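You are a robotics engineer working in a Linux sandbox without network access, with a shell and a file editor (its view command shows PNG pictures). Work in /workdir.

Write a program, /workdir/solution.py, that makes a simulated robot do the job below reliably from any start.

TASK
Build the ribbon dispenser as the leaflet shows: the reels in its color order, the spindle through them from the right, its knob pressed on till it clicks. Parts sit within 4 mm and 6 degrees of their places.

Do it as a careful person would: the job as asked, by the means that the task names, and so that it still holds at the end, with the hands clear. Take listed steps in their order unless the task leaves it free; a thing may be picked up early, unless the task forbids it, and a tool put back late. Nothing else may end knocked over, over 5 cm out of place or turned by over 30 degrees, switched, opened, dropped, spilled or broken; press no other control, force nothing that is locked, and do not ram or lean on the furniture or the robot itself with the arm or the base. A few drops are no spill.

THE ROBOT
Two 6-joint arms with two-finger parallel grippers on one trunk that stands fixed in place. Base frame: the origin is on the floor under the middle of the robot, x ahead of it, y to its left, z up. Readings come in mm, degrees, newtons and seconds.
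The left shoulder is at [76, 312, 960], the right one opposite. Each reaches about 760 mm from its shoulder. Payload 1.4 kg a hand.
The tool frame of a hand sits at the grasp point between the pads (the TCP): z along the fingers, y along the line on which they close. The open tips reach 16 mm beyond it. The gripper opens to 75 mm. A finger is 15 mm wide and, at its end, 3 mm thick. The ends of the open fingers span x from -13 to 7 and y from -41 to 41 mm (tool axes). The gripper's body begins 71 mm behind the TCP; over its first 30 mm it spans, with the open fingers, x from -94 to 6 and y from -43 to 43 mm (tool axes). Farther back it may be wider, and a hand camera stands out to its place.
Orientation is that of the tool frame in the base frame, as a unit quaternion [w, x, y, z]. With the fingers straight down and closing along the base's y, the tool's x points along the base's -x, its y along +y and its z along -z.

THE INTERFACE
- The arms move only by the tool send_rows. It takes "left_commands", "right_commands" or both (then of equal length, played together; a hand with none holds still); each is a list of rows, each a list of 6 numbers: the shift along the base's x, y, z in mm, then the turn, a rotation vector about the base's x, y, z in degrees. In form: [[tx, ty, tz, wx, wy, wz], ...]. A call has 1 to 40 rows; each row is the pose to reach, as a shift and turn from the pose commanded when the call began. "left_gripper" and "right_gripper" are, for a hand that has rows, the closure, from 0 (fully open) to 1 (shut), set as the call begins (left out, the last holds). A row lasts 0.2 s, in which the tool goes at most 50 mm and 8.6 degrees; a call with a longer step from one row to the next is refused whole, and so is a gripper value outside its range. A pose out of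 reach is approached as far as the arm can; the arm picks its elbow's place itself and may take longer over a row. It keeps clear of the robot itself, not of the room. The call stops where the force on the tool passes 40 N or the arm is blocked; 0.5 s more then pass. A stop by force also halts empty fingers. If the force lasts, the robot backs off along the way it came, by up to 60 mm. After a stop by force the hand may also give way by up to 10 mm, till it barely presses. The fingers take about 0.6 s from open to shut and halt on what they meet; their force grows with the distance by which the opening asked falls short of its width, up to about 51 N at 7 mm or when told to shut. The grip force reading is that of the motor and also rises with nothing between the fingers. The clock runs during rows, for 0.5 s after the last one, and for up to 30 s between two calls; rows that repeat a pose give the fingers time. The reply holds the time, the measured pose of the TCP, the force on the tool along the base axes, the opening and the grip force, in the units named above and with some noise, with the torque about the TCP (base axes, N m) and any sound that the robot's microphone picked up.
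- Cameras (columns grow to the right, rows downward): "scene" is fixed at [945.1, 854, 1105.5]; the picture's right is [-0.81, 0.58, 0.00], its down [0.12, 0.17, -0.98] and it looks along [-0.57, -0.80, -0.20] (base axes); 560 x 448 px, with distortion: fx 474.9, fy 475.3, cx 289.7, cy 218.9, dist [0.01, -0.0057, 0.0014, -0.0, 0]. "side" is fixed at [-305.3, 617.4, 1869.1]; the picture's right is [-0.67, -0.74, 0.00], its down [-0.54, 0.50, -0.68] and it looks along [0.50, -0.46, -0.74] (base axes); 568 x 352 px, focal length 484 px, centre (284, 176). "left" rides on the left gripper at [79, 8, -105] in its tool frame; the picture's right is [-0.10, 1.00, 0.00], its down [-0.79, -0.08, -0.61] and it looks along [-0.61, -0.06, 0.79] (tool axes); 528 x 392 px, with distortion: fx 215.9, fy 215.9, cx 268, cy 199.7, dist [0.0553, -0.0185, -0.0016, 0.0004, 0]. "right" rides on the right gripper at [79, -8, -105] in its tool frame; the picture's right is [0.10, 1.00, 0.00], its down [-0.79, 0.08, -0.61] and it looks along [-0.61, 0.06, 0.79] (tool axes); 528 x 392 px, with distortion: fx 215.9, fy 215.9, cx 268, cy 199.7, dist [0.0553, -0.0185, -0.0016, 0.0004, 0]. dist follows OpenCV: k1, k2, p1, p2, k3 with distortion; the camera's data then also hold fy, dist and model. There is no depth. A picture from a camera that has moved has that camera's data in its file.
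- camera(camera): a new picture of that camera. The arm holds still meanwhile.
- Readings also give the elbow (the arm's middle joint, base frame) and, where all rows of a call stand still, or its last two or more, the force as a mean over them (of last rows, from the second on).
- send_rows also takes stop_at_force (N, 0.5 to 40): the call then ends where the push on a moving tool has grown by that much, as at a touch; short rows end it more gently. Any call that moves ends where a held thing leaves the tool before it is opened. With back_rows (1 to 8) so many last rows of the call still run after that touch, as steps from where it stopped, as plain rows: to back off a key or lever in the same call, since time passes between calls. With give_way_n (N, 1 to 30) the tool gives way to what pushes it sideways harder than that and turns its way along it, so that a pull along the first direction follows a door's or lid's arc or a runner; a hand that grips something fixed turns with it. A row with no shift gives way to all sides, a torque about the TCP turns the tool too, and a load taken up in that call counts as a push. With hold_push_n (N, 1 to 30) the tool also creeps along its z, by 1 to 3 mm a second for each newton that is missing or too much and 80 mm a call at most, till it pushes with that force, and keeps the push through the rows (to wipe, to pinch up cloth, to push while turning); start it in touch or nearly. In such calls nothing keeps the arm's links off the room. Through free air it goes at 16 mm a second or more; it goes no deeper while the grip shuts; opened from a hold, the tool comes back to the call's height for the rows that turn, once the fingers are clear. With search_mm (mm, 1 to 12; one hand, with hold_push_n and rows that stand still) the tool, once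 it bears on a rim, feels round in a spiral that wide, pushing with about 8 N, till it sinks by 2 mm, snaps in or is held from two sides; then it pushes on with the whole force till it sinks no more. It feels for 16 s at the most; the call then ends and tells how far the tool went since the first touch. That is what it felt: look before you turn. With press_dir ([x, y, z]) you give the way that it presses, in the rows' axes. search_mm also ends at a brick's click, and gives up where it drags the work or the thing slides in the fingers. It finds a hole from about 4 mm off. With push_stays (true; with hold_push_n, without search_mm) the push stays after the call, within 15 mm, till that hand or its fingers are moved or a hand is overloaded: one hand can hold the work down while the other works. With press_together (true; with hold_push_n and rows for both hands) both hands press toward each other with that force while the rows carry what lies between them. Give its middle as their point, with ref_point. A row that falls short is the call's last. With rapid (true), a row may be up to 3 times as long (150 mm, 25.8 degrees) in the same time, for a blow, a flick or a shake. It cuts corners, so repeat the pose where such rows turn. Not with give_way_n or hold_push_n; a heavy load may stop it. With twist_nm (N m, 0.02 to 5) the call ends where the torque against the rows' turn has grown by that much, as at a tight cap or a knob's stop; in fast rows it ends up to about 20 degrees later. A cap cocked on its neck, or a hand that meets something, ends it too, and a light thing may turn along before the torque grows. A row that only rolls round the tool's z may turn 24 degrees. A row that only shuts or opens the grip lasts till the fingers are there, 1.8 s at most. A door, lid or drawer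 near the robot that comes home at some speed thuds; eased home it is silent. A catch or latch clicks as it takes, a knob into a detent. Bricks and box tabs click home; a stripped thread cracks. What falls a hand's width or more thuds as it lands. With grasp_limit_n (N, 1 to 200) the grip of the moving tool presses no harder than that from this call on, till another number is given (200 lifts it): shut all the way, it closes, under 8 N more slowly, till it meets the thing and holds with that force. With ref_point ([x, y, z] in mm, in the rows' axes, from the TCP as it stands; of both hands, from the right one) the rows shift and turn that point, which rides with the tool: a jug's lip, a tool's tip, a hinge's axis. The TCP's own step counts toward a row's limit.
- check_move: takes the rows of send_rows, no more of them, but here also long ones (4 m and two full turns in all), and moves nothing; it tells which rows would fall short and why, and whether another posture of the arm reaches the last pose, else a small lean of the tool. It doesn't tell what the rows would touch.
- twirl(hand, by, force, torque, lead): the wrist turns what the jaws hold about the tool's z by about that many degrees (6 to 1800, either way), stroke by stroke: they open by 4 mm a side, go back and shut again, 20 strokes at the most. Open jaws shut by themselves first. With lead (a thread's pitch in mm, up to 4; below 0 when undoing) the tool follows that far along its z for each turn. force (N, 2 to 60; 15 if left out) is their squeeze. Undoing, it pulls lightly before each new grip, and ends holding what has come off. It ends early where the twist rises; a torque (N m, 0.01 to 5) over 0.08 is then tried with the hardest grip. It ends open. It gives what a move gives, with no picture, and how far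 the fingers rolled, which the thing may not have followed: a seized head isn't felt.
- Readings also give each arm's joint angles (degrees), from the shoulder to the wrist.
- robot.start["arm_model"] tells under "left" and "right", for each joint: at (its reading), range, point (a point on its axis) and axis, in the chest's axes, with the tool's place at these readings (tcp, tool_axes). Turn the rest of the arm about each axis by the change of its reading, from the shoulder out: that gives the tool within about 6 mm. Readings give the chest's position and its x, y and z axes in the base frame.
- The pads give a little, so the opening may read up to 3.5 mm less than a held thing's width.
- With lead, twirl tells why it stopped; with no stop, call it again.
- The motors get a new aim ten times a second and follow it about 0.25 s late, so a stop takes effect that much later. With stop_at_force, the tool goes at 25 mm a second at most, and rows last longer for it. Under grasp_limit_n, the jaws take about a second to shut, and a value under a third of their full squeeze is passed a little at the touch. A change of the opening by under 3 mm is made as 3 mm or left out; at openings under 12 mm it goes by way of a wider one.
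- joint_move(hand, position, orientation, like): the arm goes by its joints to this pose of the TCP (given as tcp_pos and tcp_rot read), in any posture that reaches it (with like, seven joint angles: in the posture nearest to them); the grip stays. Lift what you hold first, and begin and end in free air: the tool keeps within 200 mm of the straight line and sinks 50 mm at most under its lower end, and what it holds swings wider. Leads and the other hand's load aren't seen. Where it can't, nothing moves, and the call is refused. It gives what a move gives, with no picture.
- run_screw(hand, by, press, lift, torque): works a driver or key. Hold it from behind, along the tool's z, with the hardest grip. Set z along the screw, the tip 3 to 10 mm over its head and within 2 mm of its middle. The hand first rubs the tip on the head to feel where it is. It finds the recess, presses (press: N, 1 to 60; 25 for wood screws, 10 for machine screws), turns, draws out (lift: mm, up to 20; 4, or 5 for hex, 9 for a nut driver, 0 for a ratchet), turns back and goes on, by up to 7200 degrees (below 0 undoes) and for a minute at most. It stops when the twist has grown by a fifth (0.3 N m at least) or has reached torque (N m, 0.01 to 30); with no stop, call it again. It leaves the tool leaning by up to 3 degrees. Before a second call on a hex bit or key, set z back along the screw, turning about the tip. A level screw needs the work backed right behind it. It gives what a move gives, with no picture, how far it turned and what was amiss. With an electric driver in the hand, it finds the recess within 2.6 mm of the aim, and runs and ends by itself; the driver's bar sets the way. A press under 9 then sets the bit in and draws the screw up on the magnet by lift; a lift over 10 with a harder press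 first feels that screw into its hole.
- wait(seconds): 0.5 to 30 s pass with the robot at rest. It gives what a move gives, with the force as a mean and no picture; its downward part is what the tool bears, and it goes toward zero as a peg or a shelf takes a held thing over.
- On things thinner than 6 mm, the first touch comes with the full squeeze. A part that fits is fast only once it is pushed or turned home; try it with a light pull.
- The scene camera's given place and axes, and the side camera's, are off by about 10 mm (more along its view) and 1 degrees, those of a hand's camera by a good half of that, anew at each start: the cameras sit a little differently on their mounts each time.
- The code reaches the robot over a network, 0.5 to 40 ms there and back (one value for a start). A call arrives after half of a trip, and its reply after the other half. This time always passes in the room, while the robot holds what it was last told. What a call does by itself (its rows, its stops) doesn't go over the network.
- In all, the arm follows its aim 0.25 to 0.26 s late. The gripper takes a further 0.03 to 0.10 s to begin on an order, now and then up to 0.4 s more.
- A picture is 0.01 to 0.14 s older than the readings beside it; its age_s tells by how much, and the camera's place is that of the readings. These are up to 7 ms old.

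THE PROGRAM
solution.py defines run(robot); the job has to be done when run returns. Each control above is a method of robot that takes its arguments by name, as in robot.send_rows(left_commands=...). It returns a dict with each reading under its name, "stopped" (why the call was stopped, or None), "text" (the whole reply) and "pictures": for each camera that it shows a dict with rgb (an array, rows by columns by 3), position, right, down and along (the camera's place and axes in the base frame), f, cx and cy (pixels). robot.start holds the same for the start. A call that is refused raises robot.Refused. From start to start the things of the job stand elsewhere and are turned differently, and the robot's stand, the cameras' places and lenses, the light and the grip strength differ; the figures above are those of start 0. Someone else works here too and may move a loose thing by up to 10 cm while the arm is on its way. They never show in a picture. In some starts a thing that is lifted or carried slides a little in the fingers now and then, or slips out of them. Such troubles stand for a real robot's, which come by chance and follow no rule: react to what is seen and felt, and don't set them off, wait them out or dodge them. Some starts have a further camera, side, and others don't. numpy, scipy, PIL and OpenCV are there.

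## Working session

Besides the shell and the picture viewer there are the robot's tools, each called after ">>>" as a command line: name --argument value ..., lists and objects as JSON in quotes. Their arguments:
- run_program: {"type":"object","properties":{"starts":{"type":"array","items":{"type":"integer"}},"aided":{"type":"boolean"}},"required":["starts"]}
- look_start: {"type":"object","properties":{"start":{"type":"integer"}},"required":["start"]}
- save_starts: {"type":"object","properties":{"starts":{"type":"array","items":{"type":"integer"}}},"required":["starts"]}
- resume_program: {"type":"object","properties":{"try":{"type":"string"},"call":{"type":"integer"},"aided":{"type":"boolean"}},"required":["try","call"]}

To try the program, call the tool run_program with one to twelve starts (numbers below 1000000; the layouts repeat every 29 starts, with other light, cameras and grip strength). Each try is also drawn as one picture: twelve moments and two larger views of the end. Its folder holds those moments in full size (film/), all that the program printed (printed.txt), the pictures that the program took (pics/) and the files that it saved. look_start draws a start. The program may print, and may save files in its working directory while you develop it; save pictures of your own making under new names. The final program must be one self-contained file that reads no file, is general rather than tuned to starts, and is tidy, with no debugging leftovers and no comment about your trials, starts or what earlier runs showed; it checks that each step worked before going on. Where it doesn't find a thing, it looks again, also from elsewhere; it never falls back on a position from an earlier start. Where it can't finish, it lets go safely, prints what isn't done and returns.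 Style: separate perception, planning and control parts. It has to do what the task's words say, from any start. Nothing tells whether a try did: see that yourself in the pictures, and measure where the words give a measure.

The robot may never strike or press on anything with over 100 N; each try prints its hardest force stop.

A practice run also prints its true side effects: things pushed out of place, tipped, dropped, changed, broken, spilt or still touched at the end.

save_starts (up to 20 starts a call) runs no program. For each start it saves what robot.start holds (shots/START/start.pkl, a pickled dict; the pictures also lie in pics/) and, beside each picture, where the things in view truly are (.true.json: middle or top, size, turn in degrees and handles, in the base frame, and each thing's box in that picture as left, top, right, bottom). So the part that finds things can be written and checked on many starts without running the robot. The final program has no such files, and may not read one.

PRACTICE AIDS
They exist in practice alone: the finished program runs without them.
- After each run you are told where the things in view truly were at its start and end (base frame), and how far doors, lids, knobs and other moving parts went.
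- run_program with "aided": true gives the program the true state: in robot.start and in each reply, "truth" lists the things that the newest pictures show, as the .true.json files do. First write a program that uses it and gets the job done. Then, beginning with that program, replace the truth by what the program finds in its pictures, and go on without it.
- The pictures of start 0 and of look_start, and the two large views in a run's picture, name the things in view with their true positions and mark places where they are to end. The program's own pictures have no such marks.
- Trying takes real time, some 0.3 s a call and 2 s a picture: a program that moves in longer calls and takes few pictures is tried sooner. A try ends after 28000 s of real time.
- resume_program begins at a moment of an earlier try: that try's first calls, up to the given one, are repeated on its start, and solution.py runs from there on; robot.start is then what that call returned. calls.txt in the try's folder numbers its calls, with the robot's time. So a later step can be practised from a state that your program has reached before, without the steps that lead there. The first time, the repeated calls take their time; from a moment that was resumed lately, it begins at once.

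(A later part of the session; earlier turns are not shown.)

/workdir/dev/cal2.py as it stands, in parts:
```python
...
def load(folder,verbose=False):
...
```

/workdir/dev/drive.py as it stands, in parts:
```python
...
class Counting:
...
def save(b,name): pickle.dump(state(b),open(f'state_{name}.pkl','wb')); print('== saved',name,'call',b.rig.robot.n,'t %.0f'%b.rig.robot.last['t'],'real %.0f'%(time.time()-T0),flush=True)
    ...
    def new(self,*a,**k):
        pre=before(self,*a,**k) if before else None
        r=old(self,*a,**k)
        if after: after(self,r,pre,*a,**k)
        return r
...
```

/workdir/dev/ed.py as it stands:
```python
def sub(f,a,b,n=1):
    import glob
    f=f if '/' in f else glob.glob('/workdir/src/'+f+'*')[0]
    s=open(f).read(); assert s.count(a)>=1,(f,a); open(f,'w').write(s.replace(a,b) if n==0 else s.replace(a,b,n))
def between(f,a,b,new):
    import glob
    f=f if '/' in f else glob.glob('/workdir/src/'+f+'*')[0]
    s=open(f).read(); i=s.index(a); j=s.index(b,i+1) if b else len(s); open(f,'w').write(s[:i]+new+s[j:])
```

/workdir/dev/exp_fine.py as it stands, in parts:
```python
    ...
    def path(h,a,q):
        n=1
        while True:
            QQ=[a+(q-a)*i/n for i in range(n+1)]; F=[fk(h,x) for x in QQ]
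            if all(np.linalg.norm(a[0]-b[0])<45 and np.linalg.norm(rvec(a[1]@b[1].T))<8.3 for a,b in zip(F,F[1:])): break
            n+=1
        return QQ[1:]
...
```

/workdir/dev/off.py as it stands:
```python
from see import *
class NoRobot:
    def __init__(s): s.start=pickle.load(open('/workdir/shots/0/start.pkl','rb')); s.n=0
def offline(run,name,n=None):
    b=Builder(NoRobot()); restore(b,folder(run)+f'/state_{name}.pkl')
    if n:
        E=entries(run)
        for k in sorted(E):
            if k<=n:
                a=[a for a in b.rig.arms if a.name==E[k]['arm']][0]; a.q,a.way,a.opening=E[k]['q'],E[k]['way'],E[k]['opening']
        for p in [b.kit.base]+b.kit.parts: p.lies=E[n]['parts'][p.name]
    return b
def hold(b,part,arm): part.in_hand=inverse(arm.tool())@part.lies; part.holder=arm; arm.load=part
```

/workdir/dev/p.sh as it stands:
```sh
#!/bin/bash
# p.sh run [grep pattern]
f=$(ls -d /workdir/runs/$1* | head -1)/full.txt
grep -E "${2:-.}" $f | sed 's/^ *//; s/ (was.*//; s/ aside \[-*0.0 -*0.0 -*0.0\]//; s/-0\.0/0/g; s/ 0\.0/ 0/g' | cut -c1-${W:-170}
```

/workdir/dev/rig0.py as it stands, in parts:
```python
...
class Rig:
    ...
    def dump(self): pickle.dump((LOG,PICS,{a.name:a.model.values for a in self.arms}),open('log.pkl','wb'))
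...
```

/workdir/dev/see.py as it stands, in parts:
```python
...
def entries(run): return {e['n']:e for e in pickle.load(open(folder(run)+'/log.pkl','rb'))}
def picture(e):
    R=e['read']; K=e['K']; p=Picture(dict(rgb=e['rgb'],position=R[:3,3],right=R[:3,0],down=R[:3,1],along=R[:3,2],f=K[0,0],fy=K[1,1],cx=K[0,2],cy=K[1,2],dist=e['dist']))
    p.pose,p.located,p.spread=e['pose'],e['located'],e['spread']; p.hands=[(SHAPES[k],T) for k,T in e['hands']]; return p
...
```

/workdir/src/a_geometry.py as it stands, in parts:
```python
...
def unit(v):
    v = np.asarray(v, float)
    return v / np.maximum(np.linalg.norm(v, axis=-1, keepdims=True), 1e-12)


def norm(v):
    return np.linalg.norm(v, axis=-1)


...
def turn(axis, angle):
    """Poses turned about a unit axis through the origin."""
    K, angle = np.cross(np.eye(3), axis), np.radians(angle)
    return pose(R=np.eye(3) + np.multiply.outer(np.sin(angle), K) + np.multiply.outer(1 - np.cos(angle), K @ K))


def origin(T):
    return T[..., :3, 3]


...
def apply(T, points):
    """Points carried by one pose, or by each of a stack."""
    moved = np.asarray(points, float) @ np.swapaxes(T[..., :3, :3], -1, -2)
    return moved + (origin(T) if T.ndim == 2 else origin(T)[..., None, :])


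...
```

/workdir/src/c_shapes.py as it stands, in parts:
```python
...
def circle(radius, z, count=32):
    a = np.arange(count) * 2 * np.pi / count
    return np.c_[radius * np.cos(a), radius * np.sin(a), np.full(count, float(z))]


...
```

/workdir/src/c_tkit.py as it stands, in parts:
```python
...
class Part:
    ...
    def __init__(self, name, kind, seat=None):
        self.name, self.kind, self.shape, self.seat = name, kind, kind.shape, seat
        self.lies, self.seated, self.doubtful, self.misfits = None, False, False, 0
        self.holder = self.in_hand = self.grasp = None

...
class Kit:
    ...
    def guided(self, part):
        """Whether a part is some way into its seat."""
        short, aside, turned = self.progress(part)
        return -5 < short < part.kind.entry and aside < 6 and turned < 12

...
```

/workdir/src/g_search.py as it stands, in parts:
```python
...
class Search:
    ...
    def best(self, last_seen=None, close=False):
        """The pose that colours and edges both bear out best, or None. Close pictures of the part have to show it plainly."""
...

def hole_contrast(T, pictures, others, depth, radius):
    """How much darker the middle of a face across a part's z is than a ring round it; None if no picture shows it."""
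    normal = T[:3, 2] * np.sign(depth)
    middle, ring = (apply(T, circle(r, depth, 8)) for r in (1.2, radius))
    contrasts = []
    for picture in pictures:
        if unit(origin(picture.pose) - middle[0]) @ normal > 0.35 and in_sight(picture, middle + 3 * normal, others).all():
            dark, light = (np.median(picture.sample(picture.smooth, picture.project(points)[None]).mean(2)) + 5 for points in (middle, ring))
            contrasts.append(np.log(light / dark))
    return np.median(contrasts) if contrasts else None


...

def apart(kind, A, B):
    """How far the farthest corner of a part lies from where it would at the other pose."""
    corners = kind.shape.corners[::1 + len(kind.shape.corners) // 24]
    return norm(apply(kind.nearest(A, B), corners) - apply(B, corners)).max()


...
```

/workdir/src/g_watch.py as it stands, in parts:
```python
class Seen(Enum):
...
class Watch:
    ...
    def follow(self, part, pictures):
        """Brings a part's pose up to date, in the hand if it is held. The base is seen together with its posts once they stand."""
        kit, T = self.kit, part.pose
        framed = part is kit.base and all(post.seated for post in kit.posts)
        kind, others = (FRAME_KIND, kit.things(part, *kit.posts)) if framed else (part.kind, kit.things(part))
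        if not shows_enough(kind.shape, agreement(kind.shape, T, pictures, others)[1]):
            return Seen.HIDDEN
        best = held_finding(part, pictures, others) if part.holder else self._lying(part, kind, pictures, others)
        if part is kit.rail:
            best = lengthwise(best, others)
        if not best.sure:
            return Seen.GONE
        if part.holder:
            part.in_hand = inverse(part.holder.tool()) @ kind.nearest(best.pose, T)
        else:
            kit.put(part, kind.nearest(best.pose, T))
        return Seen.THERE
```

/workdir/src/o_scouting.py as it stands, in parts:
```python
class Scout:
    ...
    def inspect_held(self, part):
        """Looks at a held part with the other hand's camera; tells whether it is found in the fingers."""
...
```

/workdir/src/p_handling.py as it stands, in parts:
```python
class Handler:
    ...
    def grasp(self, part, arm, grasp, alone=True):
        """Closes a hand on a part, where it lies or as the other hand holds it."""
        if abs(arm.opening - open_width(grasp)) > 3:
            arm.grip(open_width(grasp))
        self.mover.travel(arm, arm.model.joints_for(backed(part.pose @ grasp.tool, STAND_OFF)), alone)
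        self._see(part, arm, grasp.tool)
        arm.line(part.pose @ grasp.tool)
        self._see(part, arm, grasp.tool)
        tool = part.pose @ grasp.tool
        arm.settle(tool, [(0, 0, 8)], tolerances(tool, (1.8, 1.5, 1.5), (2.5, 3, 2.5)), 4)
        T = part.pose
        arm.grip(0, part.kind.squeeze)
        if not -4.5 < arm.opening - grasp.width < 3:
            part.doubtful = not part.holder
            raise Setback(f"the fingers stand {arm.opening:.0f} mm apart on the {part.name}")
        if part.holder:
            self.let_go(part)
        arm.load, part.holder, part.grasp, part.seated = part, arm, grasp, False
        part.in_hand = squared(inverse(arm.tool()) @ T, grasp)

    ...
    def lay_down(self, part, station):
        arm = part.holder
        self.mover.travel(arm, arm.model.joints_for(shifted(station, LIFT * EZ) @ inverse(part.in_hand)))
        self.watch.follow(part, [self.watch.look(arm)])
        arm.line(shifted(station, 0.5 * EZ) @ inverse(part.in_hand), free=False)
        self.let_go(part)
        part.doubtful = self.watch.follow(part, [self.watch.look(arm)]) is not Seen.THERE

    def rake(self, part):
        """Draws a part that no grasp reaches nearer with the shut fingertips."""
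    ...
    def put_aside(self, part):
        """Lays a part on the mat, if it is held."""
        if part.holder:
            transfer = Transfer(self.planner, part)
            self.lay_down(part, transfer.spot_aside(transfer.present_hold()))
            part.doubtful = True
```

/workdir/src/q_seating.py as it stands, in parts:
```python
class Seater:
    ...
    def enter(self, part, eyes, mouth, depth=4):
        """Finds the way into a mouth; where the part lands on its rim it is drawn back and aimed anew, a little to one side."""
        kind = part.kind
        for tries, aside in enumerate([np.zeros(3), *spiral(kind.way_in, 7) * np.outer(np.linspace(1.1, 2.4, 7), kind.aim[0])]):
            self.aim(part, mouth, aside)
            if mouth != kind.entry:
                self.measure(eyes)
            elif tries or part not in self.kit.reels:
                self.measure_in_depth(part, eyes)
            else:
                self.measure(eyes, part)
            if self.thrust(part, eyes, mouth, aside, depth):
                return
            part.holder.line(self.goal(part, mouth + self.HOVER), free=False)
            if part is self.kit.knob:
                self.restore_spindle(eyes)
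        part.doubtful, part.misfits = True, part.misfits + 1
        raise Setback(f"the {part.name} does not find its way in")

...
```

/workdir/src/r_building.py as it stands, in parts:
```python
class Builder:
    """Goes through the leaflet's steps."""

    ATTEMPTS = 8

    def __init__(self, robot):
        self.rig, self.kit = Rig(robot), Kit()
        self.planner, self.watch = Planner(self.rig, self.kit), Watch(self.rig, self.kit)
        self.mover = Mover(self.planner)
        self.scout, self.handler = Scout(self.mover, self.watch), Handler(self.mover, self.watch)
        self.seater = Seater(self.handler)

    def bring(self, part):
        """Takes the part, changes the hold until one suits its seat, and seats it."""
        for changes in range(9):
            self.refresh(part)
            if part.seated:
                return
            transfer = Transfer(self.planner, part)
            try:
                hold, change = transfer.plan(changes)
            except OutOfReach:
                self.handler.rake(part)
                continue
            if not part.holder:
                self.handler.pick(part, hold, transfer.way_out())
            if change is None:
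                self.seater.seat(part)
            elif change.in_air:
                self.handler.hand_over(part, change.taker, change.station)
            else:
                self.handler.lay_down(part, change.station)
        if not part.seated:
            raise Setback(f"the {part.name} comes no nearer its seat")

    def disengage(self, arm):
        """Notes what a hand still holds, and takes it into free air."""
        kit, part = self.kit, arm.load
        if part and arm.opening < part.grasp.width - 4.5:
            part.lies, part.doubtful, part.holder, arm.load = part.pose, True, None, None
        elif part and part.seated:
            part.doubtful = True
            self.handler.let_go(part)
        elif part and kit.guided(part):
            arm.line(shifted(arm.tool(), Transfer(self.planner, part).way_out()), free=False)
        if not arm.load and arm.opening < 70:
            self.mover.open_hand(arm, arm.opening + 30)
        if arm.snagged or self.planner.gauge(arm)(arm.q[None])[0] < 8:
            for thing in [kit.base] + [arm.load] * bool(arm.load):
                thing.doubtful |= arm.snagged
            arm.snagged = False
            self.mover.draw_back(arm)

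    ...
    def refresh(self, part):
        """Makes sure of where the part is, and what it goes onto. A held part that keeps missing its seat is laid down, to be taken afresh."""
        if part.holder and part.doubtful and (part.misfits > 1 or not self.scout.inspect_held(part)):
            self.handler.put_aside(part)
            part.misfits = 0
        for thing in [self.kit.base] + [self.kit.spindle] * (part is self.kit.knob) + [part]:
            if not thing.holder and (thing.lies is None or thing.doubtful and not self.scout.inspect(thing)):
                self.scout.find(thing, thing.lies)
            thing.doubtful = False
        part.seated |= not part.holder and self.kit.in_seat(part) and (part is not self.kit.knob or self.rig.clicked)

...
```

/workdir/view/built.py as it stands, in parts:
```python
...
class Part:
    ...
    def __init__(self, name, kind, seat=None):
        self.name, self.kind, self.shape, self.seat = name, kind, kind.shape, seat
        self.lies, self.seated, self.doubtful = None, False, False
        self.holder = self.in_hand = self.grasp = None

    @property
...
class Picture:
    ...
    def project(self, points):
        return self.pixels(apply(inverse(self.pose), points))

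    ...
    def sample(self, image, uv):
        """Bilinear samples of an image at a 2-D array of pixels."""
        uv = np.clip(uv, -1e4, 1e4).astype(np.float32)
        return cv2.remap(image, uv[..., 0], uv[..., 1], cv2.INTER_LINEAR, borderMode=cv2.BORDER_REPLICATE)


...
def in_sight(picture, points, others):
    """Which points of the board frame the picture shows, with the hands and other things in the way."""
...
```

```bash
cd /workdir && dev/p.sh 043_start73 | sed -n '/saved 7/,/saved 8/p' | grep -v "aimed\|line ->\|measured\|press" | tail -22 | cut -c1-150; grep camera runs/043_start73/calls.txt | awk '$1>430 && $1<530 {printf $1" "}'; S=200 C=6 python3 dev/see.py 043_start73 knob 25 437 441 445 447 461 466 468 488 498 504 500 525
```

```text
[461] knob moved [-0.9 0.1 -3.5 69.3 57.6 0]
[461] PLAN knob: right w24 yaw115 tilt15 air to left w24 at [-91.6 98.7 115.2] cost 0.6  4.0s
[466] knob moved [1.7 -2.5 0 0 0 0]
[470] grasped, opening 22.6
[487] grasped, opening 22.6
[488] knob held moved [0.0 -0.4 -0.4 -3.3 0.9 1.1]
[488] PLAN knob: left w24 yaw-119 tilt55 direct cost 0  0.2s
[511] spindle hidden
[512] grasped, opening 22.6
knob: the knob does not find its way in
[644] knob held moved [-3.6 -0.8 2.0 2.8 0 1.3]
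[650] PLAN knob: left w24 yaw-10 tilt72 direct cost 0  0.2s
[673] grasped, opening 22.6
knob: the knob does not find its way in
[792] knob moved [-3.4 2.1 -0.6 -0.3 0.3 -0.4]
[809] knob moved [-0.3 -0.4 0 -77.3 65.3 -148.1]
[809] PLAN knob: left w24 yaw30 tilt16 direct cost 0.6  0.2s
[817] grasped, opening 22.6
[840] grasped, opening 22.6
[853] heard: snap
[862] SEATED knob tips [-0.1 -0.3 -0.5] turn [0.6 0 0.3] base [0.9 0 -0.1]
== saved 8 call 862 t 1568 real 1522
431 432 437 441 445 447 452 456 461 466 468 472 476 480 482 488 497 498 499 503 504 509 511 525 Traceback (most recent call last):
  File "/workdir/dev/see.py", line 14, in <module>
    e=E[int(n)]; p=picture(e); T=e['parts'][names[0]]
      ~^^^^^^^^
KeyError: 500
```

View /workdir/view/a.png

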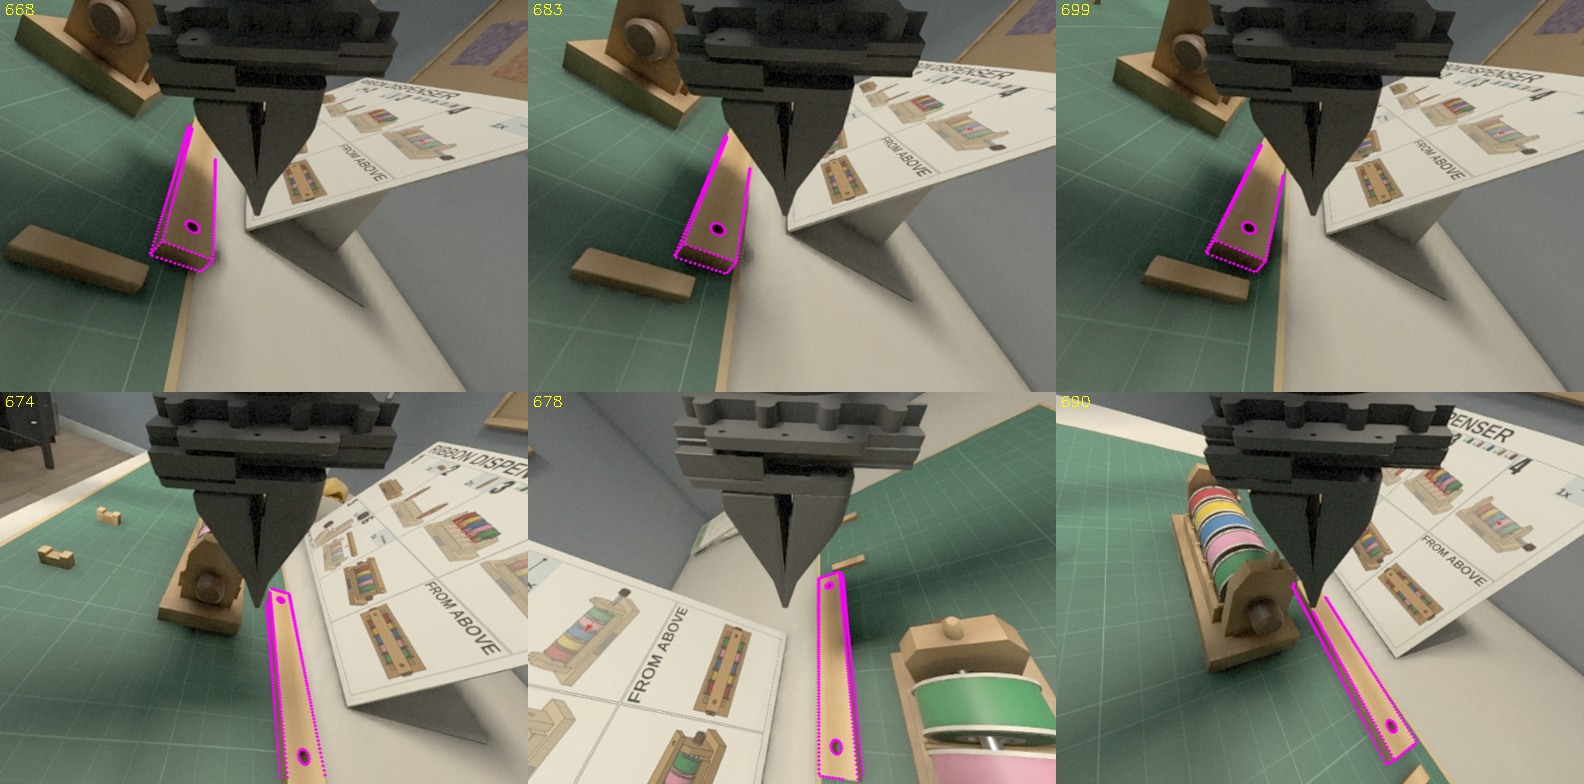

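```bash
cd /workdir && RAW=1 S=170 C=6 python3 dev/see.py 043_start73 knob 22 437 441 445 447 456 461 466 468 488 498 504 525 && cp view/a.png view/b.png && S=170 C=6 python3 dev/see.py 043_start73 knob 22 437 441 445 447 456 461 466 468 488 498 504 525 && python3 -c "
from PIL import Image
a,b=Image.open('view/b.png'),Image.open('view/a.png'); c=Image.new('RGB',(a.width,a.height*2)); c.paste(a.point(lambda v:int(255*(v/255)**0.6)),(0,0)); c.paste(b,(0,a.height)); c.save('view/a.png')"
```

```text
(no output)
```

View /workdir/view/a.png

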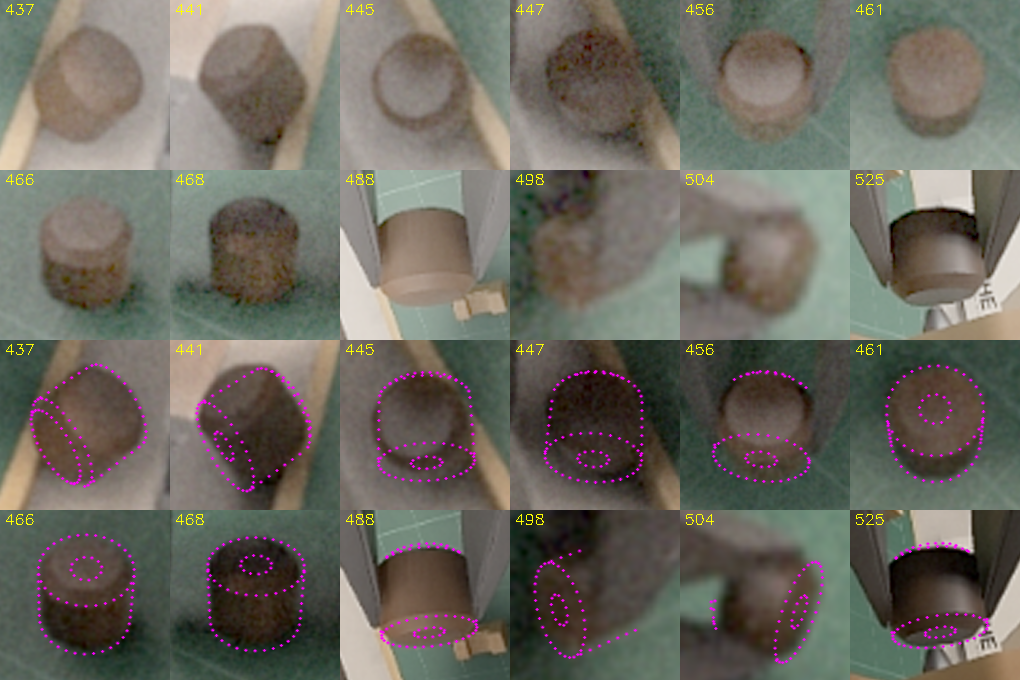

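```bash
cd /workdir/dev && cat > t.py <<'E'
from off import *
R=[]
for d in sorted(sum([glob.glob(f'/workdir/runs/{r}_*') for r in sys.argv[1:]],[])):
    run=d.split('/')[-1]
    if not os.path.exists(d+'/log.pkl') or not os.path.exists(d+'/state_8.pkl') or not os.path.exists(d+'/state_7.pkl'): continue
    n0,n1=[pickle.load(open(d+f'/state_{k}.pkl','rb'))['n'] for k in (7,8)]
    for n,e in entries(run).items():
        T=e['parts']['knob']
        if T is None or not n0<n<n1: continue
        p=picture(e)
        others=[(BY[k].shape,t) for k,t in e['parts'].items() if t is not None and k!='knob']
        for end,depth in enumerate((-10,10)):
            c=hole_contrast(T,[p],others,depth,7.5)
            if c is not None:
                m=apply(T,[[0,0,depth]])[0]; v=origin(p.pose)-m
                R.append((run,n,end,c,unit(v)@T[:3,2]*np.sign(depth),norm(v),p.sample(p.smooth,p.project(m[None])[None]).mean()))
pickle.dump(R,open('/tmp/holes.pkl','wb'))
for end in (0,1):
  for lo,hi in ((.35,.5),(.5,.7),(.7,1.01)):
    for a,b in ((0,170),(170,260),(260,900)):
        c=np.array([r[3] for r in R if r[2]==end and lo<=r[4]<hi and a<=r[5]<b])
        if len(c): print('hole' if end==0 else 'back',lo,a,len(c),np.round(np.percentile(c,[0,3,10,50,90,97,100]),2))
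print([(r[0],r[1],round(r[3],2),round(r[4],2),int(r[5]),int(r[6])) for r in R if r[2]==0 and r[3]<0.08 and r[4]>.5 and r[5]<260][:40])
E
python3 t.py 037 038 039 041 042 043
```

```text
hole 0.35 0 4 [-0.17 -0.16 -0.15 -0.08 -0.05 -0.04 -0.04]
hole 0.35 170 24 [0.42 0.47 0.57 1.02 1.32 1.44 1.68]
hole 0.35 260 78 [0.03 0.19 0.23 0.84 1.19 1.37 1.59]
hole 0.5 0 3 [-0.02 -0.01  0.01  0.14  0.24  0.26  0.26]
hole 0.5 170 1 [0.72 0.72 0.72 0.72 0.72 0.72 0.72]
hole 0.5 260 11 [0.07 0.09 0.15 0.74 1.41 1.51 1.55]
hole 0.7 170 4 [0.   0.   0.01 0.07 0.12 0.12 0.12]
back 0.35 170 1 [0. 0. 0. 0. 0. 0. 0.]
back 0.5 170 1 [0.13 0.13 0.13 0.13 0.13 0.13 0.13]
back 0.5 260 1 [-0.01 -0.01 -0.01 -0.01 -0.01 -0.01 -0.01]
back 0.7 0 79 [-0.21 -0.12 -0.06  0.01  0.07  0.07  0.14]
back 0.7 170 148 [-0.04 -0.01  0.    0.05  0.11  0.14  0.19]
[('043_start73', 466, np.float32(0.0), np.float64(0.73), 173, 40), ('043_start73', 476, np.float32(-0.02), np.float64(0.6), 137, 23), ('043_start73', 641, np.float32(0.03), np.float64(0.7), 175, 12)]
```

```bash
cd /workdir && python3 - <<'E'
import sys; sys.path.insert(0,'dev')
from ed import *
between('g_search','def hole_contrast(','def apart(','''def hole_contrast(T, pictures, others, depth):
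    """How much darker the middle of one of the knob's ends is than a ring round it; None if no close picture shows it."""
    normal = T[:3, 2] * np.sign(depth)
    middle, ring = (apply(T, circle(radius, depth, 8)) for radius in (1.2, 7.5))
    contrasts = []
    for picture in pictures:
        sight = origin(picture.pose) - middle[0]
        if norm(sight) < 260 and unit(sight) @ normal > 0.35 and in_sight(picture, middle + 3 * normal, others).all():
            dark, light = (np.median(picture.sample(picture.smooth, picture.project(points)[None]).mean(2)) + 5 for points in (middle, ring))
            contrasts.append(np.log(light / dark))
    return np.median(contrasts) if contrasts else None


def knob_is_reversed(T, pictures, others):
    """Whether the knob's hole is at the other end than this pose has it."""
    here, there = (hole_contrast(T, pictures, others, depth) for depth in (-10, 10))
    return (0 if there is None else there - 0.26) > (0 if here is None else here - 0.26)


def facing(kind, T, pictures, others):
    """Of two poses with nearly the same outline, the right one: by the knob's hole, and with the left of base and posts to the robot's left."""
    if kind is KNOB_KIND and knob_is_reversed(T, pictures, others):
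        return T @ turn(EX, 180)
    if kind in (BASE_KIND, POST_KIND) and T[2, 2] > 0.7 and T[1, 1] < 0:
        return T @ turn(EZ, 180)
    return T


''')
sub('g_watch','''        if not best.sure:
            return Seen.GONE''','''        if not best.sure or part is kit.knob and not kit.guided(part) and knob_is_reversed(best.pose, pictures, others):
            return Seen.GONE''')
sub('c_tkit','self.lies, self.seated, self.doubtful, self.misfits = None, False, False, 0\n        self.holder = self.in_hand = self.grasp = None','self.lies, self.seated, self.doubtful = None, False, False\n        self.holder = self.in_hand = self.grasp = None\n        self.setbacks_in_hand = 0')
sub('q_seating','part.doubtful, part.misfits = True, part.misfits + 1','part.doubtful = True')
sub('p_handling','arm.load, part.holder, part.grasp, part.seated = part, arm, grasp, False','arm.load, part.holder, part.grasp, part.seated, part.setbacks_in_hand = part, arm, grasp, False, 0')
between('r_building','        """Makes sure of where the part is','        for thing in [self.kit.base] + [self.kit.spindle]','''        """Makes sure of where the part is, and what it goes onto. After two setbacks with one hold it is laid down, to be taken afresh."""
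        if part.holder and (part.setbacks_in_hand > 1 or part.doubtful and not self.scout.inspect_held(part)):
            part.setbacks_in_hand = 0
            self.handler.put_aside(part)
''')
sub('r_building','''        for changes in range(9):''','''        part.setbacks_in_hand += bool(part.holder)
        for changes in range(9):''')
sub('r_building','ATTEMPTS = 8','ATTEMPTS = 10')
sub('p_handling','''is not Seen.THERE

    def rake''','''is not Seen.THERE or part is self.kit.knob

    def rake''')
E
for r in 63 77 79 80; do dev/p.sh 043_start$r | grep -B5 -A8 "^[a-z ]*: the" | grep -v "aimed\|line ->" | cut -c1-150; echo; done
```

```text
[285] SEATED blue reel tips [-0.2 0.2 0.2] turn [-0.3 0 -0.2] base [1.2 0.3 -0.7]
== saved 4 call 285 t 540 real 561
[285] PLAN pink reel: left w56 yaw-134 tilt0 air to right w22 at [-59.6 116.7 140.2] cost 0.7  2.8s
[292] grasped, opening 55.0
[294] pink reel held NOT SURE
pink reel: the pink reel is not seen in the hand
[303] look right NOT located 248 0.80
[303] PLAN pink reel: left w56 yaw10 tilt0 air to right w22 at [-53.8 -18.3 193.7] cost 0  1.4s
[304] left hand would fall short: row 10, 11, 12, 13, 14, 15, 16, 17 (row 10: the arm would meet the other arm; short by 6.0 mm and 1.0 degrees; no cl
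[305] left hand would fall short: row 18, 19, 20, 21, 22, 23 (row 18: the arm would meet the other arm; short by 6.0 mm and 1.0 degrees; no clear post
[306] left hand would fall short: row 16, 17, 18, 19, 20, 21 (row 16: the arm would meet the other arm; short by 12.0 mm and 2.0 degrees; no clear pos
[307] left hand would fall short: row 16, 17, 18, 19, 20, 21 (row 16: the arm would meet the other arm; short by 25.0 mm and 5.0 degrees; no clear pos
[308] left hand would fall short: row 21, 22, 23, 24, 25, 26 (row 21: the arm would meet the other arm; short by 4.0 mm and 1.0 degrees; no clear post
[309] left hand would fall short: row 10, 11, 12, 13, 14, 15, 16, 17 (row 10: the arm would meet the other arm; short by 6.0 mm and 1.0 degrees; no cl

[452] PLAN knob: left w24 yaw-57 tilt45 direct cost 3.8  0.3s
[466] grasped, opening 22.2
[468] knob held moved [0.2 -0.3 1.7 2.8 1.7 0]
[473] left hand would fall short: row 34, 38 (row 34: joint 4 at its end (1 is at the shoulder); short by 18.0 mm and 0 degrees; no clear posture reac
[476] measured tips [3.7 30.3 -0.8] turn [0.5 0 1.7] base [-0.4 0.3 0.1]
knob: the knob can't be seated as it is held
[481] PLAN knob: left w24 yaw-42 tilt88 ASIDE cost 0  6.9s
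[490] knob moved [0.7 -0.5 -4.2 -0.3 -0.3 0]
[490] PLAN knob: left w24 yaw-35 tilt45 direct cost 1.9  0.4s
[496] knob moved [0.5 -0.2 -0.3 2.3 2.2 0]
[501] grasped, opening 22.9
[511] measured tips [-4.9 32.0 -5.5] turn [0.8 0 -0.2] base [0.5 -0.4 -0.2]
[517] measured tips [-4.3 32.1 -4.9] turn [1.1 0 -0.2] base [0 0 0]
[524] grasped, opening 22.6

[462] PLAN knob: right w24 yaw142 tilt30 mat to left w24 at [-60.0 -120.0 10.0] cost 0.6  4.3s
[466] knob NOT SURE
[466] knob moved [0 -0.1 0 0 0 4.1]
[473] grasped, opening 22.1
[475] knob held NOT SURE
knob: the knob is not seen in the hand
[483] PLAN knob: right w24 yaw142 tilt30 mat to left w24 at [-100.0 -240.0 10.0] cost 0  1.3s
[494] PLAN knob: left w24 yaw-55 tilt45 direct cost 2.0  0.3s
[505] grasped, opening 22.4
[515] measured tips [1.4 31.0 1.5] turn [0.2 0 0] base [-0.1 -0.1 -0.2]
[522] measured tips [1.1 31.1 1.7] turn [0.9 0 0.1] base [0.0 0 0]
[529] grasped, opening 22.8
[536] measured tips [2.8 15.7 0] turn [2.0 0 -1.6] base [0.2 0.1 0.1]

[426] grasped, opening 22.4
[431] knob held moved [-1.7 1.3 -1.2 -1.5 -1.4 0]
[436] PLAN knob: left w24 yaw-45 tilt45 direct cost 1.6  0.4s
[442] knob NOT SURE
[442] knob moved [20.8 78.2 -2.9 168.0 -63.1 8.4]
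knob: the knob is 83 mm and 175 degrees from where it was
[452] knob moved [-2.8 1.3 2.9 -57.0 -165.1 0.7]
[452] PLAN knob: left w24 yaw40 tilt45 direct cost 1.6  0.6s
[459] grasped, opening 22.7
[468] measured tips [-0.6 30.6 -2.2] turn [1.3 0 1.1] base [0 -0.2 -0.3]
[474] measured tips [-0.5 30.7 -1.6] turn [2.9 0 1.7] base [0.1 0 0]
[481] grasped, opening 22.7
[485] measured tips [3.2 15.7 0.4] turn [0.8 0 -1.7] base [0.1 -0.1 0.1]
```

>>> run_program --starts '[73,81,83,85,86,93,95,96,104,105]' --aided true

```text
start 73: the program ran to its end; ended at 1171 s after 602 calls; force stops 0; side effects: none; picture: runs/044_start73/film.png
truly, at the start (base frame, mm): dispenser base middle [505.0, -40.0, 771.0], turned -90.0 degrees; end post middle [555.0, 160.0, 799.0], turned -90.0 degrees; end post middle [555.0, 240.0, 799.0], turned -90.0 degrees; ribbon reel middle [443.0, -250.0, 760.0], turned -145.0 degrees; ribbon reel middle [375.0, 260.0, 760.0], turned 127.0 degrees; ribbon reel middle [395.0, -430.0, 760.0], turned 127.0 degrees; ribbon reel middle [329.0, 165.0, 760.0], turned -83.0 degrees; ribbon reel middle [460.0, 210.0, 760.0], turned -122.0 degrees; reel spindle middle [359.0, -45.0, 765.0], turned -180.0 degrees; top rail middle [581.0, -360.0, 762.0], turned -54.0 degrees; spindle knob middle [294.0, -310.0, 755.0], turned 32.0 degrees; ribbon dispenser board middle [465.0, -40.0, 752.0], turned -90.0 degrees
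truly, at the end (base frame, mm): dispenser base middle [505.0, -40.0, 771.0], turned -90.0 degrees; end post middle [505.0, -122.0, 805.0], turned -90.0 degrees; end post middle [505.0, 42.0, 805.0], turned -90.0 degrees; ribbon reel middle [505.0, 17.0, 802.0], turned -180.0 degrees; ribbon reel middle [505.0, -12.0, 802.0], turned 0.0 degrees; ribbon reel middle [505.0, -39.0, 802.0], turned -180.0 degrees; ribbon reel middle [505.0, -67.0, 802.0], turned 0.0 degrees; ribbon reel middle [505.0, -96.0, 803.0], turned -180.0 degrees; reel spindle middle [505.0, -43.0, 802.0], turned -180.0 degrees; top rail middle [505.0, -40.0, 849.0], turned 90.0 degrees; spindle knob middle [505.0, 59.0, 802.0], turned -180.0 degrees
knob: the knob is 2 mm and 14 degrees from where it was
knob: the knob is 1 mm and 15 degrees from where it was
calls 602 pictures 145 real 997
seated: ['rig', 'lef', 'red', 'yel', 'blu', 'pin', 'gre', 'spi', 'kno', 'top']

start 81: the program ran to its end; ended at 1133 s after 595 calls; force stops 0; side effects: none; picture: runs/044_start81/film.png
truly, at the start (base frame, mm): dispenser base middle [455.0, -40.0, 771.0], turned -90.0 degrees; end post middle [505.0, 160.0, 799.0], turned -90.0 degrees; end post middle [505.0, 240.0, 799.0], turned -90.0 degrees; ribbon reel middle [379.0, -237.0, 760.0], turned 55.0 degrees; ribbon reel middle [316.0, 323.0, 760.0], turned 25.0 degrees; ribbon reel middle [402.0, -379.0, 760.0], turned -33.0 degrees; ribbon reel middle [356.0, 116.0, 760.0], turned -118.0 degrees; ribbon reel middle [410.0, 210.0, 760.0], turned -122.0 degrees; reel spindle middle [309.0, -45.0, 765.0], turned -180.0 degrees; top rail middle [582.0, -363.0, 754.0], turned -41.0 degrees; spindle knob middle [233.0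, -249.0, 751.0], turned -80.0 degrees; ribbon dispenser board middle [415.0, -40.0, 752.0], turned -90.0 degrees
truly, at the end (base frame, mm): dispenser base middle [455.0, -40.0, 771.0], turned -90.0 degrees; end post middle [455.0, -122.0, 805.0], turned -90.0 degrees; end post middle [455.0, 42.0, 805.0], turned -90.0 degrees; ribbon reel middle [455.0, 16.0, 802.0], turned 0.0 degrees; ribbon reel middle [455.0, -11.0, 802.0], turned 0.0 degrees; ribbon reel middle [455.0, -39.0, 802.0], turned 0.0 degrees; ribbon reel middle [455.0, -68.0, 802.0], turned -180.0 degrees; ribbon reel middle [455.0, -95.0, 802.0], turned -180.0 degrees; reel spindle middle [455.0, -44.0, 802.0], turned -180.0 degrees; top rail middle [455.0, -40.0, 849.0], turned 90.0 degrees; spindle knob middle [455.0, 59.0, 802.0], turned -180.0 degrees
calls 595 pictures 142 real 975
seated: ['rig', 'lef', 'red', 'yel', 'blu', 'pin', 'gre', 'spi', 'kno', 'top']

start 83: the program ran to its end; ended at 1194 s after 611 calls; force stops 0; side effects: none; picture: runs/044_start83/film.png
truly, at the start (base frame, mm): dispenser base middle [557.0, -89.0, 771.0], turned -91.0 degrees; end post middle [609.0, 110.0, 799.0], turned -91.0 degrees; end post middle [610.0, 190.0, 799.0], turned -91.0 degrees; ribbon reel middle [550.0, -301.0, 760.0], turned -71.0 degrees; ribbon reel middle [508.0, 249.0, 760.0], turned -133.0 degrees; ribbon reel middle [534.0, -480.0, 760.0], turned 19.0 degrees; ribbon reel middle [429.0, 112.0, 760.0], turned -160.0 degrees; ribbon reel middle [540.0, 145.0, 760.0], turned 6.0 degrees; reel spindle middle [411.0, -93.0, 765.0], turned 179.0 degrees; top rail middle [662.0, -403.0, 755.0], turned 173.0 degrees; spindle knob middle [363.0, -379.0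, 759.0], turned 5.0 degrees
truly, at the end (base frame, mm): dispenser base middle [557.0, -89.0, 771.0], turned -91.0 degrees; end post middle [556.0, -171.0, 805.0], turned -91.0 degrees; end post middle [558.0, -7.0, 805.0], turned -91.0 degrees; ribbon reel middle [558.0, -33.0, 802.0], turned 179.0 degrees; ribbon reel middle [557.0, -61.0, 803.0], turned 12.0 degrees; ribbon reel middle [557.0, -88.0, 802.0], turned -1.0 degrees; ribbon reel middle [557.0, -116.0, 802.0], turned 179.0 degrees; ribbon reel middle [556.0, -144.0, 803.0], turned -1.0 degrees; reel spindle middle [557.0, -93.0, 802.0], turned 179.0 degrees; top rail middle [558.0, -89.0, 849.0], turned -91.0 degrees; spindle knob middle [558.0, 10.0, 802.0], turned -1.0 degrees
red reel: the red reel is 80 mm and 0 degrees from where it was
calls 611 pictures 151 real 1024
seated: ['rig', 'lef', 'red', 'yel', 'blu', 'pin', 'gre', 'spi', 'kno', 'top']

start 85: the program ran to its end; ended at 1071 s after 555 calls; force stops 0; side effects: none; picture: runs/044_start85/film.png
truly, at the start (base frame, mm): dispenser base middle [500.0, -22.0, 771.0], turned -91.0 degrees; end post middle [553.0, 177.0, 799.0], turned -91.0 degrees; end post middle [554.0, 257.0, 799.0], turned -91.0 degrees; ribbon reel middle [428.0, -218.0, 760.0], turned 64.0 degrees; ribbon reel middle [370.0, 310.0, 760.0], turned -105.0 degrees; ribbon reel middle [469.0, -402.0, 760.0], turned -129.0 degrees; ribbon reel middle [404.0, 129.0, 760.0], turned 61.0 degrees; ribbon reel middle [458.0, 228.0, 760.0], turned -123.0 degrees; reel spindle middle [354.0, -26.0, 765.0], turned 179.0 degrees; top rail middle [643.0, -358.0, 753.0], turned -153.0 degrees; spindle knob middle [350.0, -296.0, 759.0],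 turned 77.0 degrees; ribbon dispenser board middle [460.0, -22.0, 752.0], turned -91.0 degrees
truly, at the end (base frame, mm): dispenser base middle [500.0, -22.0, 771.0], turned -91.0 degrees; end post middle [499.0, -104.0, 805.0], turned -91.0 degrees; end post middle [501.0, 60.0, 805.0], turned -91.0 degrees; ribbon reel middle [501.0, 35.0, 802.0], turned -1.0 degrees; ribbon reel middle [501.0, 6.0, 802.0], turned -1.0 degrees; ribbon reel middle [500.0, -22.0, 802.0], turned 179.0 degrees; ribbon reel middle [500.0, -50.0, 803.0], turned -1.0 degrees; ribbon reel middle [499.0, -78.0, 802.0], turned 179.0 degrees; reel spindle middle [500.0, -26.0, 802.0], turned 179.0 degrees; top rail middle [500.0, -22.0, 849.0], turned -91.0 degrees; spindle knob middle [501.0, 77.0, 802.0], turned 179.0 degrees
calls 555 pictures 132 real 952
seated: ['rig', 'lef', 'red', 'yel', 'blu', 'pin', 'gre', 'spi', 'kno', 'top']

start 86: the program ran to its end; ended at 1120 s after 597 calls; force stops 0; side effects: none; picture: runs/044_start86/film.png
truly, at the start (base frame, mm): dispenser base middle [550.0, -42.0, 771.0], turned -90.0 degrees; end post middle [602.0, 157.0, 799.0], turned -90.0 degrees; end post middle [603.0, 237.0, 799.0], turned -90.0 degrees; ribbon reel middle [509.0, -262.0, 760.0], turned 90.0 degrees; ribbon reel middle [461.0, 301.0, 760.0], turned -10.0 degrees; ribbon reel middle [425.0, -353.0, 760.0], turned 20.0 degrees; ribbon reel middle [391.0, 108.0, 760.0], turned 166.0 degrees; ribbon reel middle [518.0, 221.0, 760.0], turned -102.0 degrees; reel spindle middle [405.0, -47.0, 765.0], turned 180.0 degrees; top rail middle [649.0, -367.0, 760.0], turned 15.0 degrees; spindle knob middle [360.0, -319.0, 759.0], turned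 -151.0 degrees; ribbon dispenser board middle [510.0, -42.0, 752.0], turned -90.0 degrees
truly, at the end (base frame, mm): dispenser base middle [550.0, -42.0, 771.0], turned -90.0 degrees; end post middle [549.0, -124.0, 805.0], turned -90.0 degrees; end post middle [551.0, 40.0, 805.0], turned -91.0 degrees; ribbon reel middle [551.0, 14.0, 802.0], turned 180.0 degrees; ribbon reel middle [551.0, -14.0, 802.0], turned 0.0 degrees; ribbon reel middle [550.0, -42.0, 802.0], turned 0.0 degrees; ribbon reel middle [550.0, -70.0, 802.0], turned 0.0 degrees; ribbon reel middle [550.0, -98.0, 802.0], turned 180.0 degrees; reel spindle middle [550.0, -46.0, 802.0], turned 180.0 degrees; top rail middle [551.0, -42.0, 849.0], turned 90.0 degrees; spindle knob middle [551.0, 57.0, 802.0], turned 0.0 degrees
knob: the knob is 86 mm and 180 degrees from where it was
calls 597 pictures 147 real 969
seated: ['rig', 'lef', 'red', 'yel', 'blu', 'pin', 'gre', 'spi', 'kno', 'top']

start 93: the program ran to its end; ended at 1211 s after 623 calls; force stops 0; side effects: none; picture: runs/044_start93/film.png
truly, at the start (base frame, mm): dispenser base middle [501.0, -133.0, 771.0], turned -90.0 degrees; end post middle [551.0, 67.0, 799.0], turned -90.0 degrees; end post middle [551.0, 147.0, 799.0], turned -90.0 degrees; ribbon reel middle [529.0, -317.0, 760.0], turned 47.0 degrees; ribbon reel middle [412.0, 205.0, 760.0], turned -108.0 degrees; ribbon reel middle [504.0, -511.0, 760.0], turned 65.0 degrees; ribbon reel middle [367.0, 31.0, 760.0], turned 28.0 degrees; ribbon reel middle [456.0, 117.0, 760.0], turned -122.0 degrees; reel spindle middle [355.0, -138.0, 765.0], turned 180.0 degrees; top rail middle [639.0, -478.0, 752.0], turned 105.0 degrees;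 spindle knob middle [376.0, -406.0, 759.0], turned -155.0 degrees; ribbon dispenser board middle [461.0, -133.0, 752.0], turned -90.0 degrees
truly, at the end (base frame, mm): dispenser base middle [501.0, -133.0, 771.0], turned -90.0 degrees; end post middle [501.0, -215.0, 805.0], turned -89.0 degrees; end post middle [501.0, -51.0, 805.0], turned -90.0 degrees; ribbon reel middle [501.0, -76.0, 802.0], turned 0.0 degrees; ribbon reel middle [501.0, -106.0, 802.0], turned 0.0 degrees; ribbon reel middle [501.0, -132.0, 802.0], turned 180.0 degrees; ribbon reel middle [501.0, -160.0, 802.0], turned 0.0 degrees; ribbon reel middle [501.0, -188.0, 802.0], turned 180.0 degrees; reel spindle middle [501.0, -136.0, 802.0], turned 180.0 degrees; top rail middle [501.0, -132.0, 849.0], turned -90.0 degrees; spindle knob middle [501.0, -34.0, 802.0], turned 0.0 degrees; ribbon dispenser board middle [461.0, -133.0, 752.0], turned -90.0 degrees
   [559] stopped in row 9 (right hand): the held thing left the tool; the commanded pose is now the measured one
top rail: a move ended early (stopped in row 9 (right hand): the held thing left the tool; the commanded pose is now the measured one)
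calls 623 pictures 149 real 1033
seated: ['rig', 'lef', 'red', 'yel', 'blu', 'pin', 'gre', 'spi', 'kno', 'top']

start 95: the program ran to its end; ended at 1454 s after 746 calls; force stops 0; side effects: none; picture: runs/044_start95/film.png
truly, at the start (base frame, mm): dispenser base middle [610.0, -91.0, 771.0], turned -90.0 degrees; end post middle [659.0, 110.0, 799.0], turned -90.0 degrees; end post middle [658.0, 190.0, 799.0], turned -90.0 degrees; ribbon reel middle [535.0, -290.0, 760.0], turned -133.0 degrees; ribbon reel middle [475.0, 256.0, 760.0], turned 52.0 degrees; ribbon reel middle [500.0, -479.0, 760.0], turned 177.0 degrees; ribbon reel middle [439.0, 111.0, 760.0], turned -124.0 degrees; ribbon reel middle [563.0, 159.0, 760.0], turned -122.0 degrees; reel spindle middle [465.0, -97.0, 765.0], turned -180.0 degrees; top rail middle [723.0, -242.0, 755.0], turned -83.0 degrees; spindle knob middle [455.0, -343.0, 759.0], turned -135.0 degrees
truly, at the end (base frame, mm): dispenser base middle [610.0, -91.0, 771.0], turned -90.0 degrees; end post middle [611.0, -172.0, 805.0], turned -90.0 degrees; end post middle [610.0, -9.0, 805.0], turned -90.0 degrees; ribbon reel middle [610.0, -34.0, 802.0], turned -180.0 degrees; ribbon reel middle [610.0, -62.0, 802.0], turned -180.0 degrees; ribbon reel middle [610.0, -90.0, 802.0], turned -180.0 degrees; ribbon reel middle [610.0, -119.0, 802.0], turned -180.0 degrees; ribbon reel middle [611.0, -147.0, 802.0], turned -180.0 degrees; reel spindle middle [610.0, -94.0, 802.0], turned -180.0 degrees; top rail middle [610.0, -90.0, 849.0], turned -90.0 degrees; spindle knob middle [610.0, 9.0, 802.0], turned 0.0 degrees
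calls 746 pictures 163 real 1198
seated: ['rig', 'lef', 'red', 'yel', 'blu', 'pin', 'gre', 'spi', 'kno', 'top']

start 96: the program ran to its end; ended at 1306 s after 649 calls; force stops 0; side effects: none; picture: runs/044_start96/film.png
truly, at the start (base frame, mm): dispenser base middle [555.0, -140.0, 771.0], turned -90.0 degrees; end post middle [605.0, 60.0, 799.0], turned -90.0 degrees; end post middle [605.0, 140.0, 799.0], turned -90.0 degrees; ribbon reel middle [546.0, -335.0, 760.0], turned 2.0 degrees; ribbon reel middle [472.0, 229.0, 760.0], turned -142.0 degrees; ribbon reel middle [563.0, -462.0, 760.0], turned -5.0 degrees; ribbon reel middle [378.0, 45.0, 760.0], turned -135.0 degrees; ribbon reel middle [510.0, 110.0, 760.0], turned -122.0 degrees; reel spindle middle [409.0, -146.0, 765.0], turned -180.0 degrees; top rail middle [691.0, -482.0, 753.0], turned -107.0 degrees; spindle knob middle [406.0, -425.0, 759.0], turned 161.0 degrees
truly, at the end (base frame, mm): dispenser base middle [555.0, -140.0, 771.0], turned -90.0 degrees; end post middle [555.0, -222.0, 805.0], turned -90.0 degrees; end post middle [555.0, -58.0, 805.0], turned -90.0 degrees; ribbon reel middle [555.0, -83.0, 802.0], turned 0.0 degrees; ribbon reel middle [555.0, -111.0, 802.0], turned 180.0 degrees; ribbon reel middle [555.0, -139.0, 802.0], turned 180.0 degrees; ribbon reel middle [555.0, -167.0, 802.0], turned 0.0 degrees; ribbon reel middle [555.0, -195.0, 802.0], turned 0.0 degrees; reel spindle middle [555.0, -143.0, 802.0], turned 180.0 degrees; top rail middle [555.0, -140.0, 849.0], turned -90.0 degrees; spindle knob middle [555.0, -41.0, 802.0], turned 0.0 degrees; ribbon dispenser board middle [515.0, -140.0, 752.0], turned -90.0 degrees
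top rail: the fingers stand 39 mm apart on the top rail
top rail: the right arm can't follow a line
calls 649 pictures 154 real 1130
seated: ['rig', 'lef', 'red', 'yel', 'blu', 'pin', 'gre', 'spi', 'kno', 'top']

start 104: the program ran to its end; ended at 1204 s after 630 calls; force stops 0; side effects: none; picture: runs/044_start104/film.png
truly, at the start (base frame, mm): dispenser base middle [555.0, -90.0, 771.0], turned -90.0 degrees; end post middle [605.0, 110.0, 799.0], turned -90.0 degrees; end post middle [605.0, 190.0, 799.0], turned -90.0 degrees; ribbon reel middle [540.0, -264.0, 760.0], turned 176.0 degrees; ribbon reel middle [444.0, 255.0, 760.0], turned -8.0 degrees; ribbon reel middle [545.0, -422.0, 760.0], turned -158.0 degrees; ribbon reel middle [379.0, 107.0, 760.0], turned 99.0 degrees; ribbon reel middle [510.0, 160.0, 760.0], turned -122.0 degrees; reel spindle middle [409.0, -95.0, 765.0], turned -180.0 degrees; top rail middle [637.0, -418.0, 763.0], turned -80.0 degrees; spindle knob middle [426.0, -306.0, 759.0], turned -134.0 degrees; ribbon dispenser board middle [515.0, -90.0, 752.0], turned -90.0 degrees
truly, at the end (base frame, mm): dispenser base middle [555.0, -90.0, 771.0], turned -90.0 degrees; end post middle [555.0, -172.0, 805.0], turned -90.0 degrees; end post middle [555.0, -8.0, 805.0], turned -90.0 degrees; ribbon reel middle [555.0, -33.0, 802.0], turned -180.0 degrees; ribbon reel middle [555.0, -62.0, 802.0], turned -2.0 degrees; ribbon reel middle [555.0, -89.0, 802.0], turned 0.0 degrees; ribbon reel middle [555.0, -117.0, 802.0], turned 0.0 degrees; ribbon reel middle [555.0, -145.0, 802.0], turned -180.0 degrees; reel spindle middle [555.0, -93.0, 802.0], turned 180.0 degrees; top rail middle [556.0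, -89.0, 849.0], turned 90.0 degrees; spindle knob middle [555.0, 9.0, 802.0], turned 0.0 degrees
calls 630 pictures 153 real 1051
seated: ['rig', 'lef', 'red', 'yel', 'blu', 'pin', 'gre', 'spi', 'kno', 'top']

start 105: the program ran to its end; ended at 1302 s after 648 calls; force stops 0; side effects: none; picture: runs/044_start105/film.png
truly, at the start (base frame, mm): dispenser base middle [555.0, -90.0, 771.0], turned -90.0 degrees; end post middle [605.0, 110.0, 799.0], turned -90.0 degrees; end post middle [605.0, 190.0, 799.0], turned -90.0 degrees; ribbon reel middle [478.0, -277.0, 760.0], turned -169.0 degrees; ribbon reel middle [455.0, 306.0, 760.0], turned 95.0 degrees; ribbon reel middle [455.0, -472.0, 760.0], turned 4.0 degrees; ribbon reel middle [367.0, 145.0, 760.0], turned 8.0 degrees; ribbon reel middle [508.0, 176.0, 760.0], turned 100.0 degrees; reel spindle middle [409.0, -95.0, 765.0], turned -180.0 degrees; top rail middle [673.0, -353.0, 755.0], turned 89.0 degrees; spindle knob middle [359.0, -302.0, 759.0], turned -31.0 degrees; ribbon dispenser board middle [515.0, -90.0, 752.0], turned -90.0 degrees
truly, at the end (base frame, mm): dispenser base middle [555.0, -90.0, 771.0], turned -90.0 degrees; end post middle [555.0, -172.0, 805.0], turned -90.0 degrees; end post middle [555.0, -8.0, 805.0], turned -90.0 degrees; ribbon reel middle [555.0, -33.0, 802.0], turned -180.0 degrees; ribbon reel middle [555.0, -62.0, 802.0], turned 0.0 degrees; ribbon reel middle [555.0, -89.0, 802.0], turned 0.0 degrees; ribbon reel middle [555.0, -118.0, 802.0], turned 0.0 degrees; ribbon reel middle [555.0, -145.0, 802.0], turned -180.0 degrees; reel spindle middle [555.0, -93.0, 802.0], turned -180.0 degrees; top rail middle [555.0, -90.0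, 849.0], turned -90.0 degrees; spindle knob middle [555.0, 9.0, 802.0], turned 0.0 degrees
calls 648 pictures 154 real 1112
seated: ['rig', 'lef', 'red', 'yel', 'blu', 'pin', 'gre', 'spi', 'kno', 'top']
```

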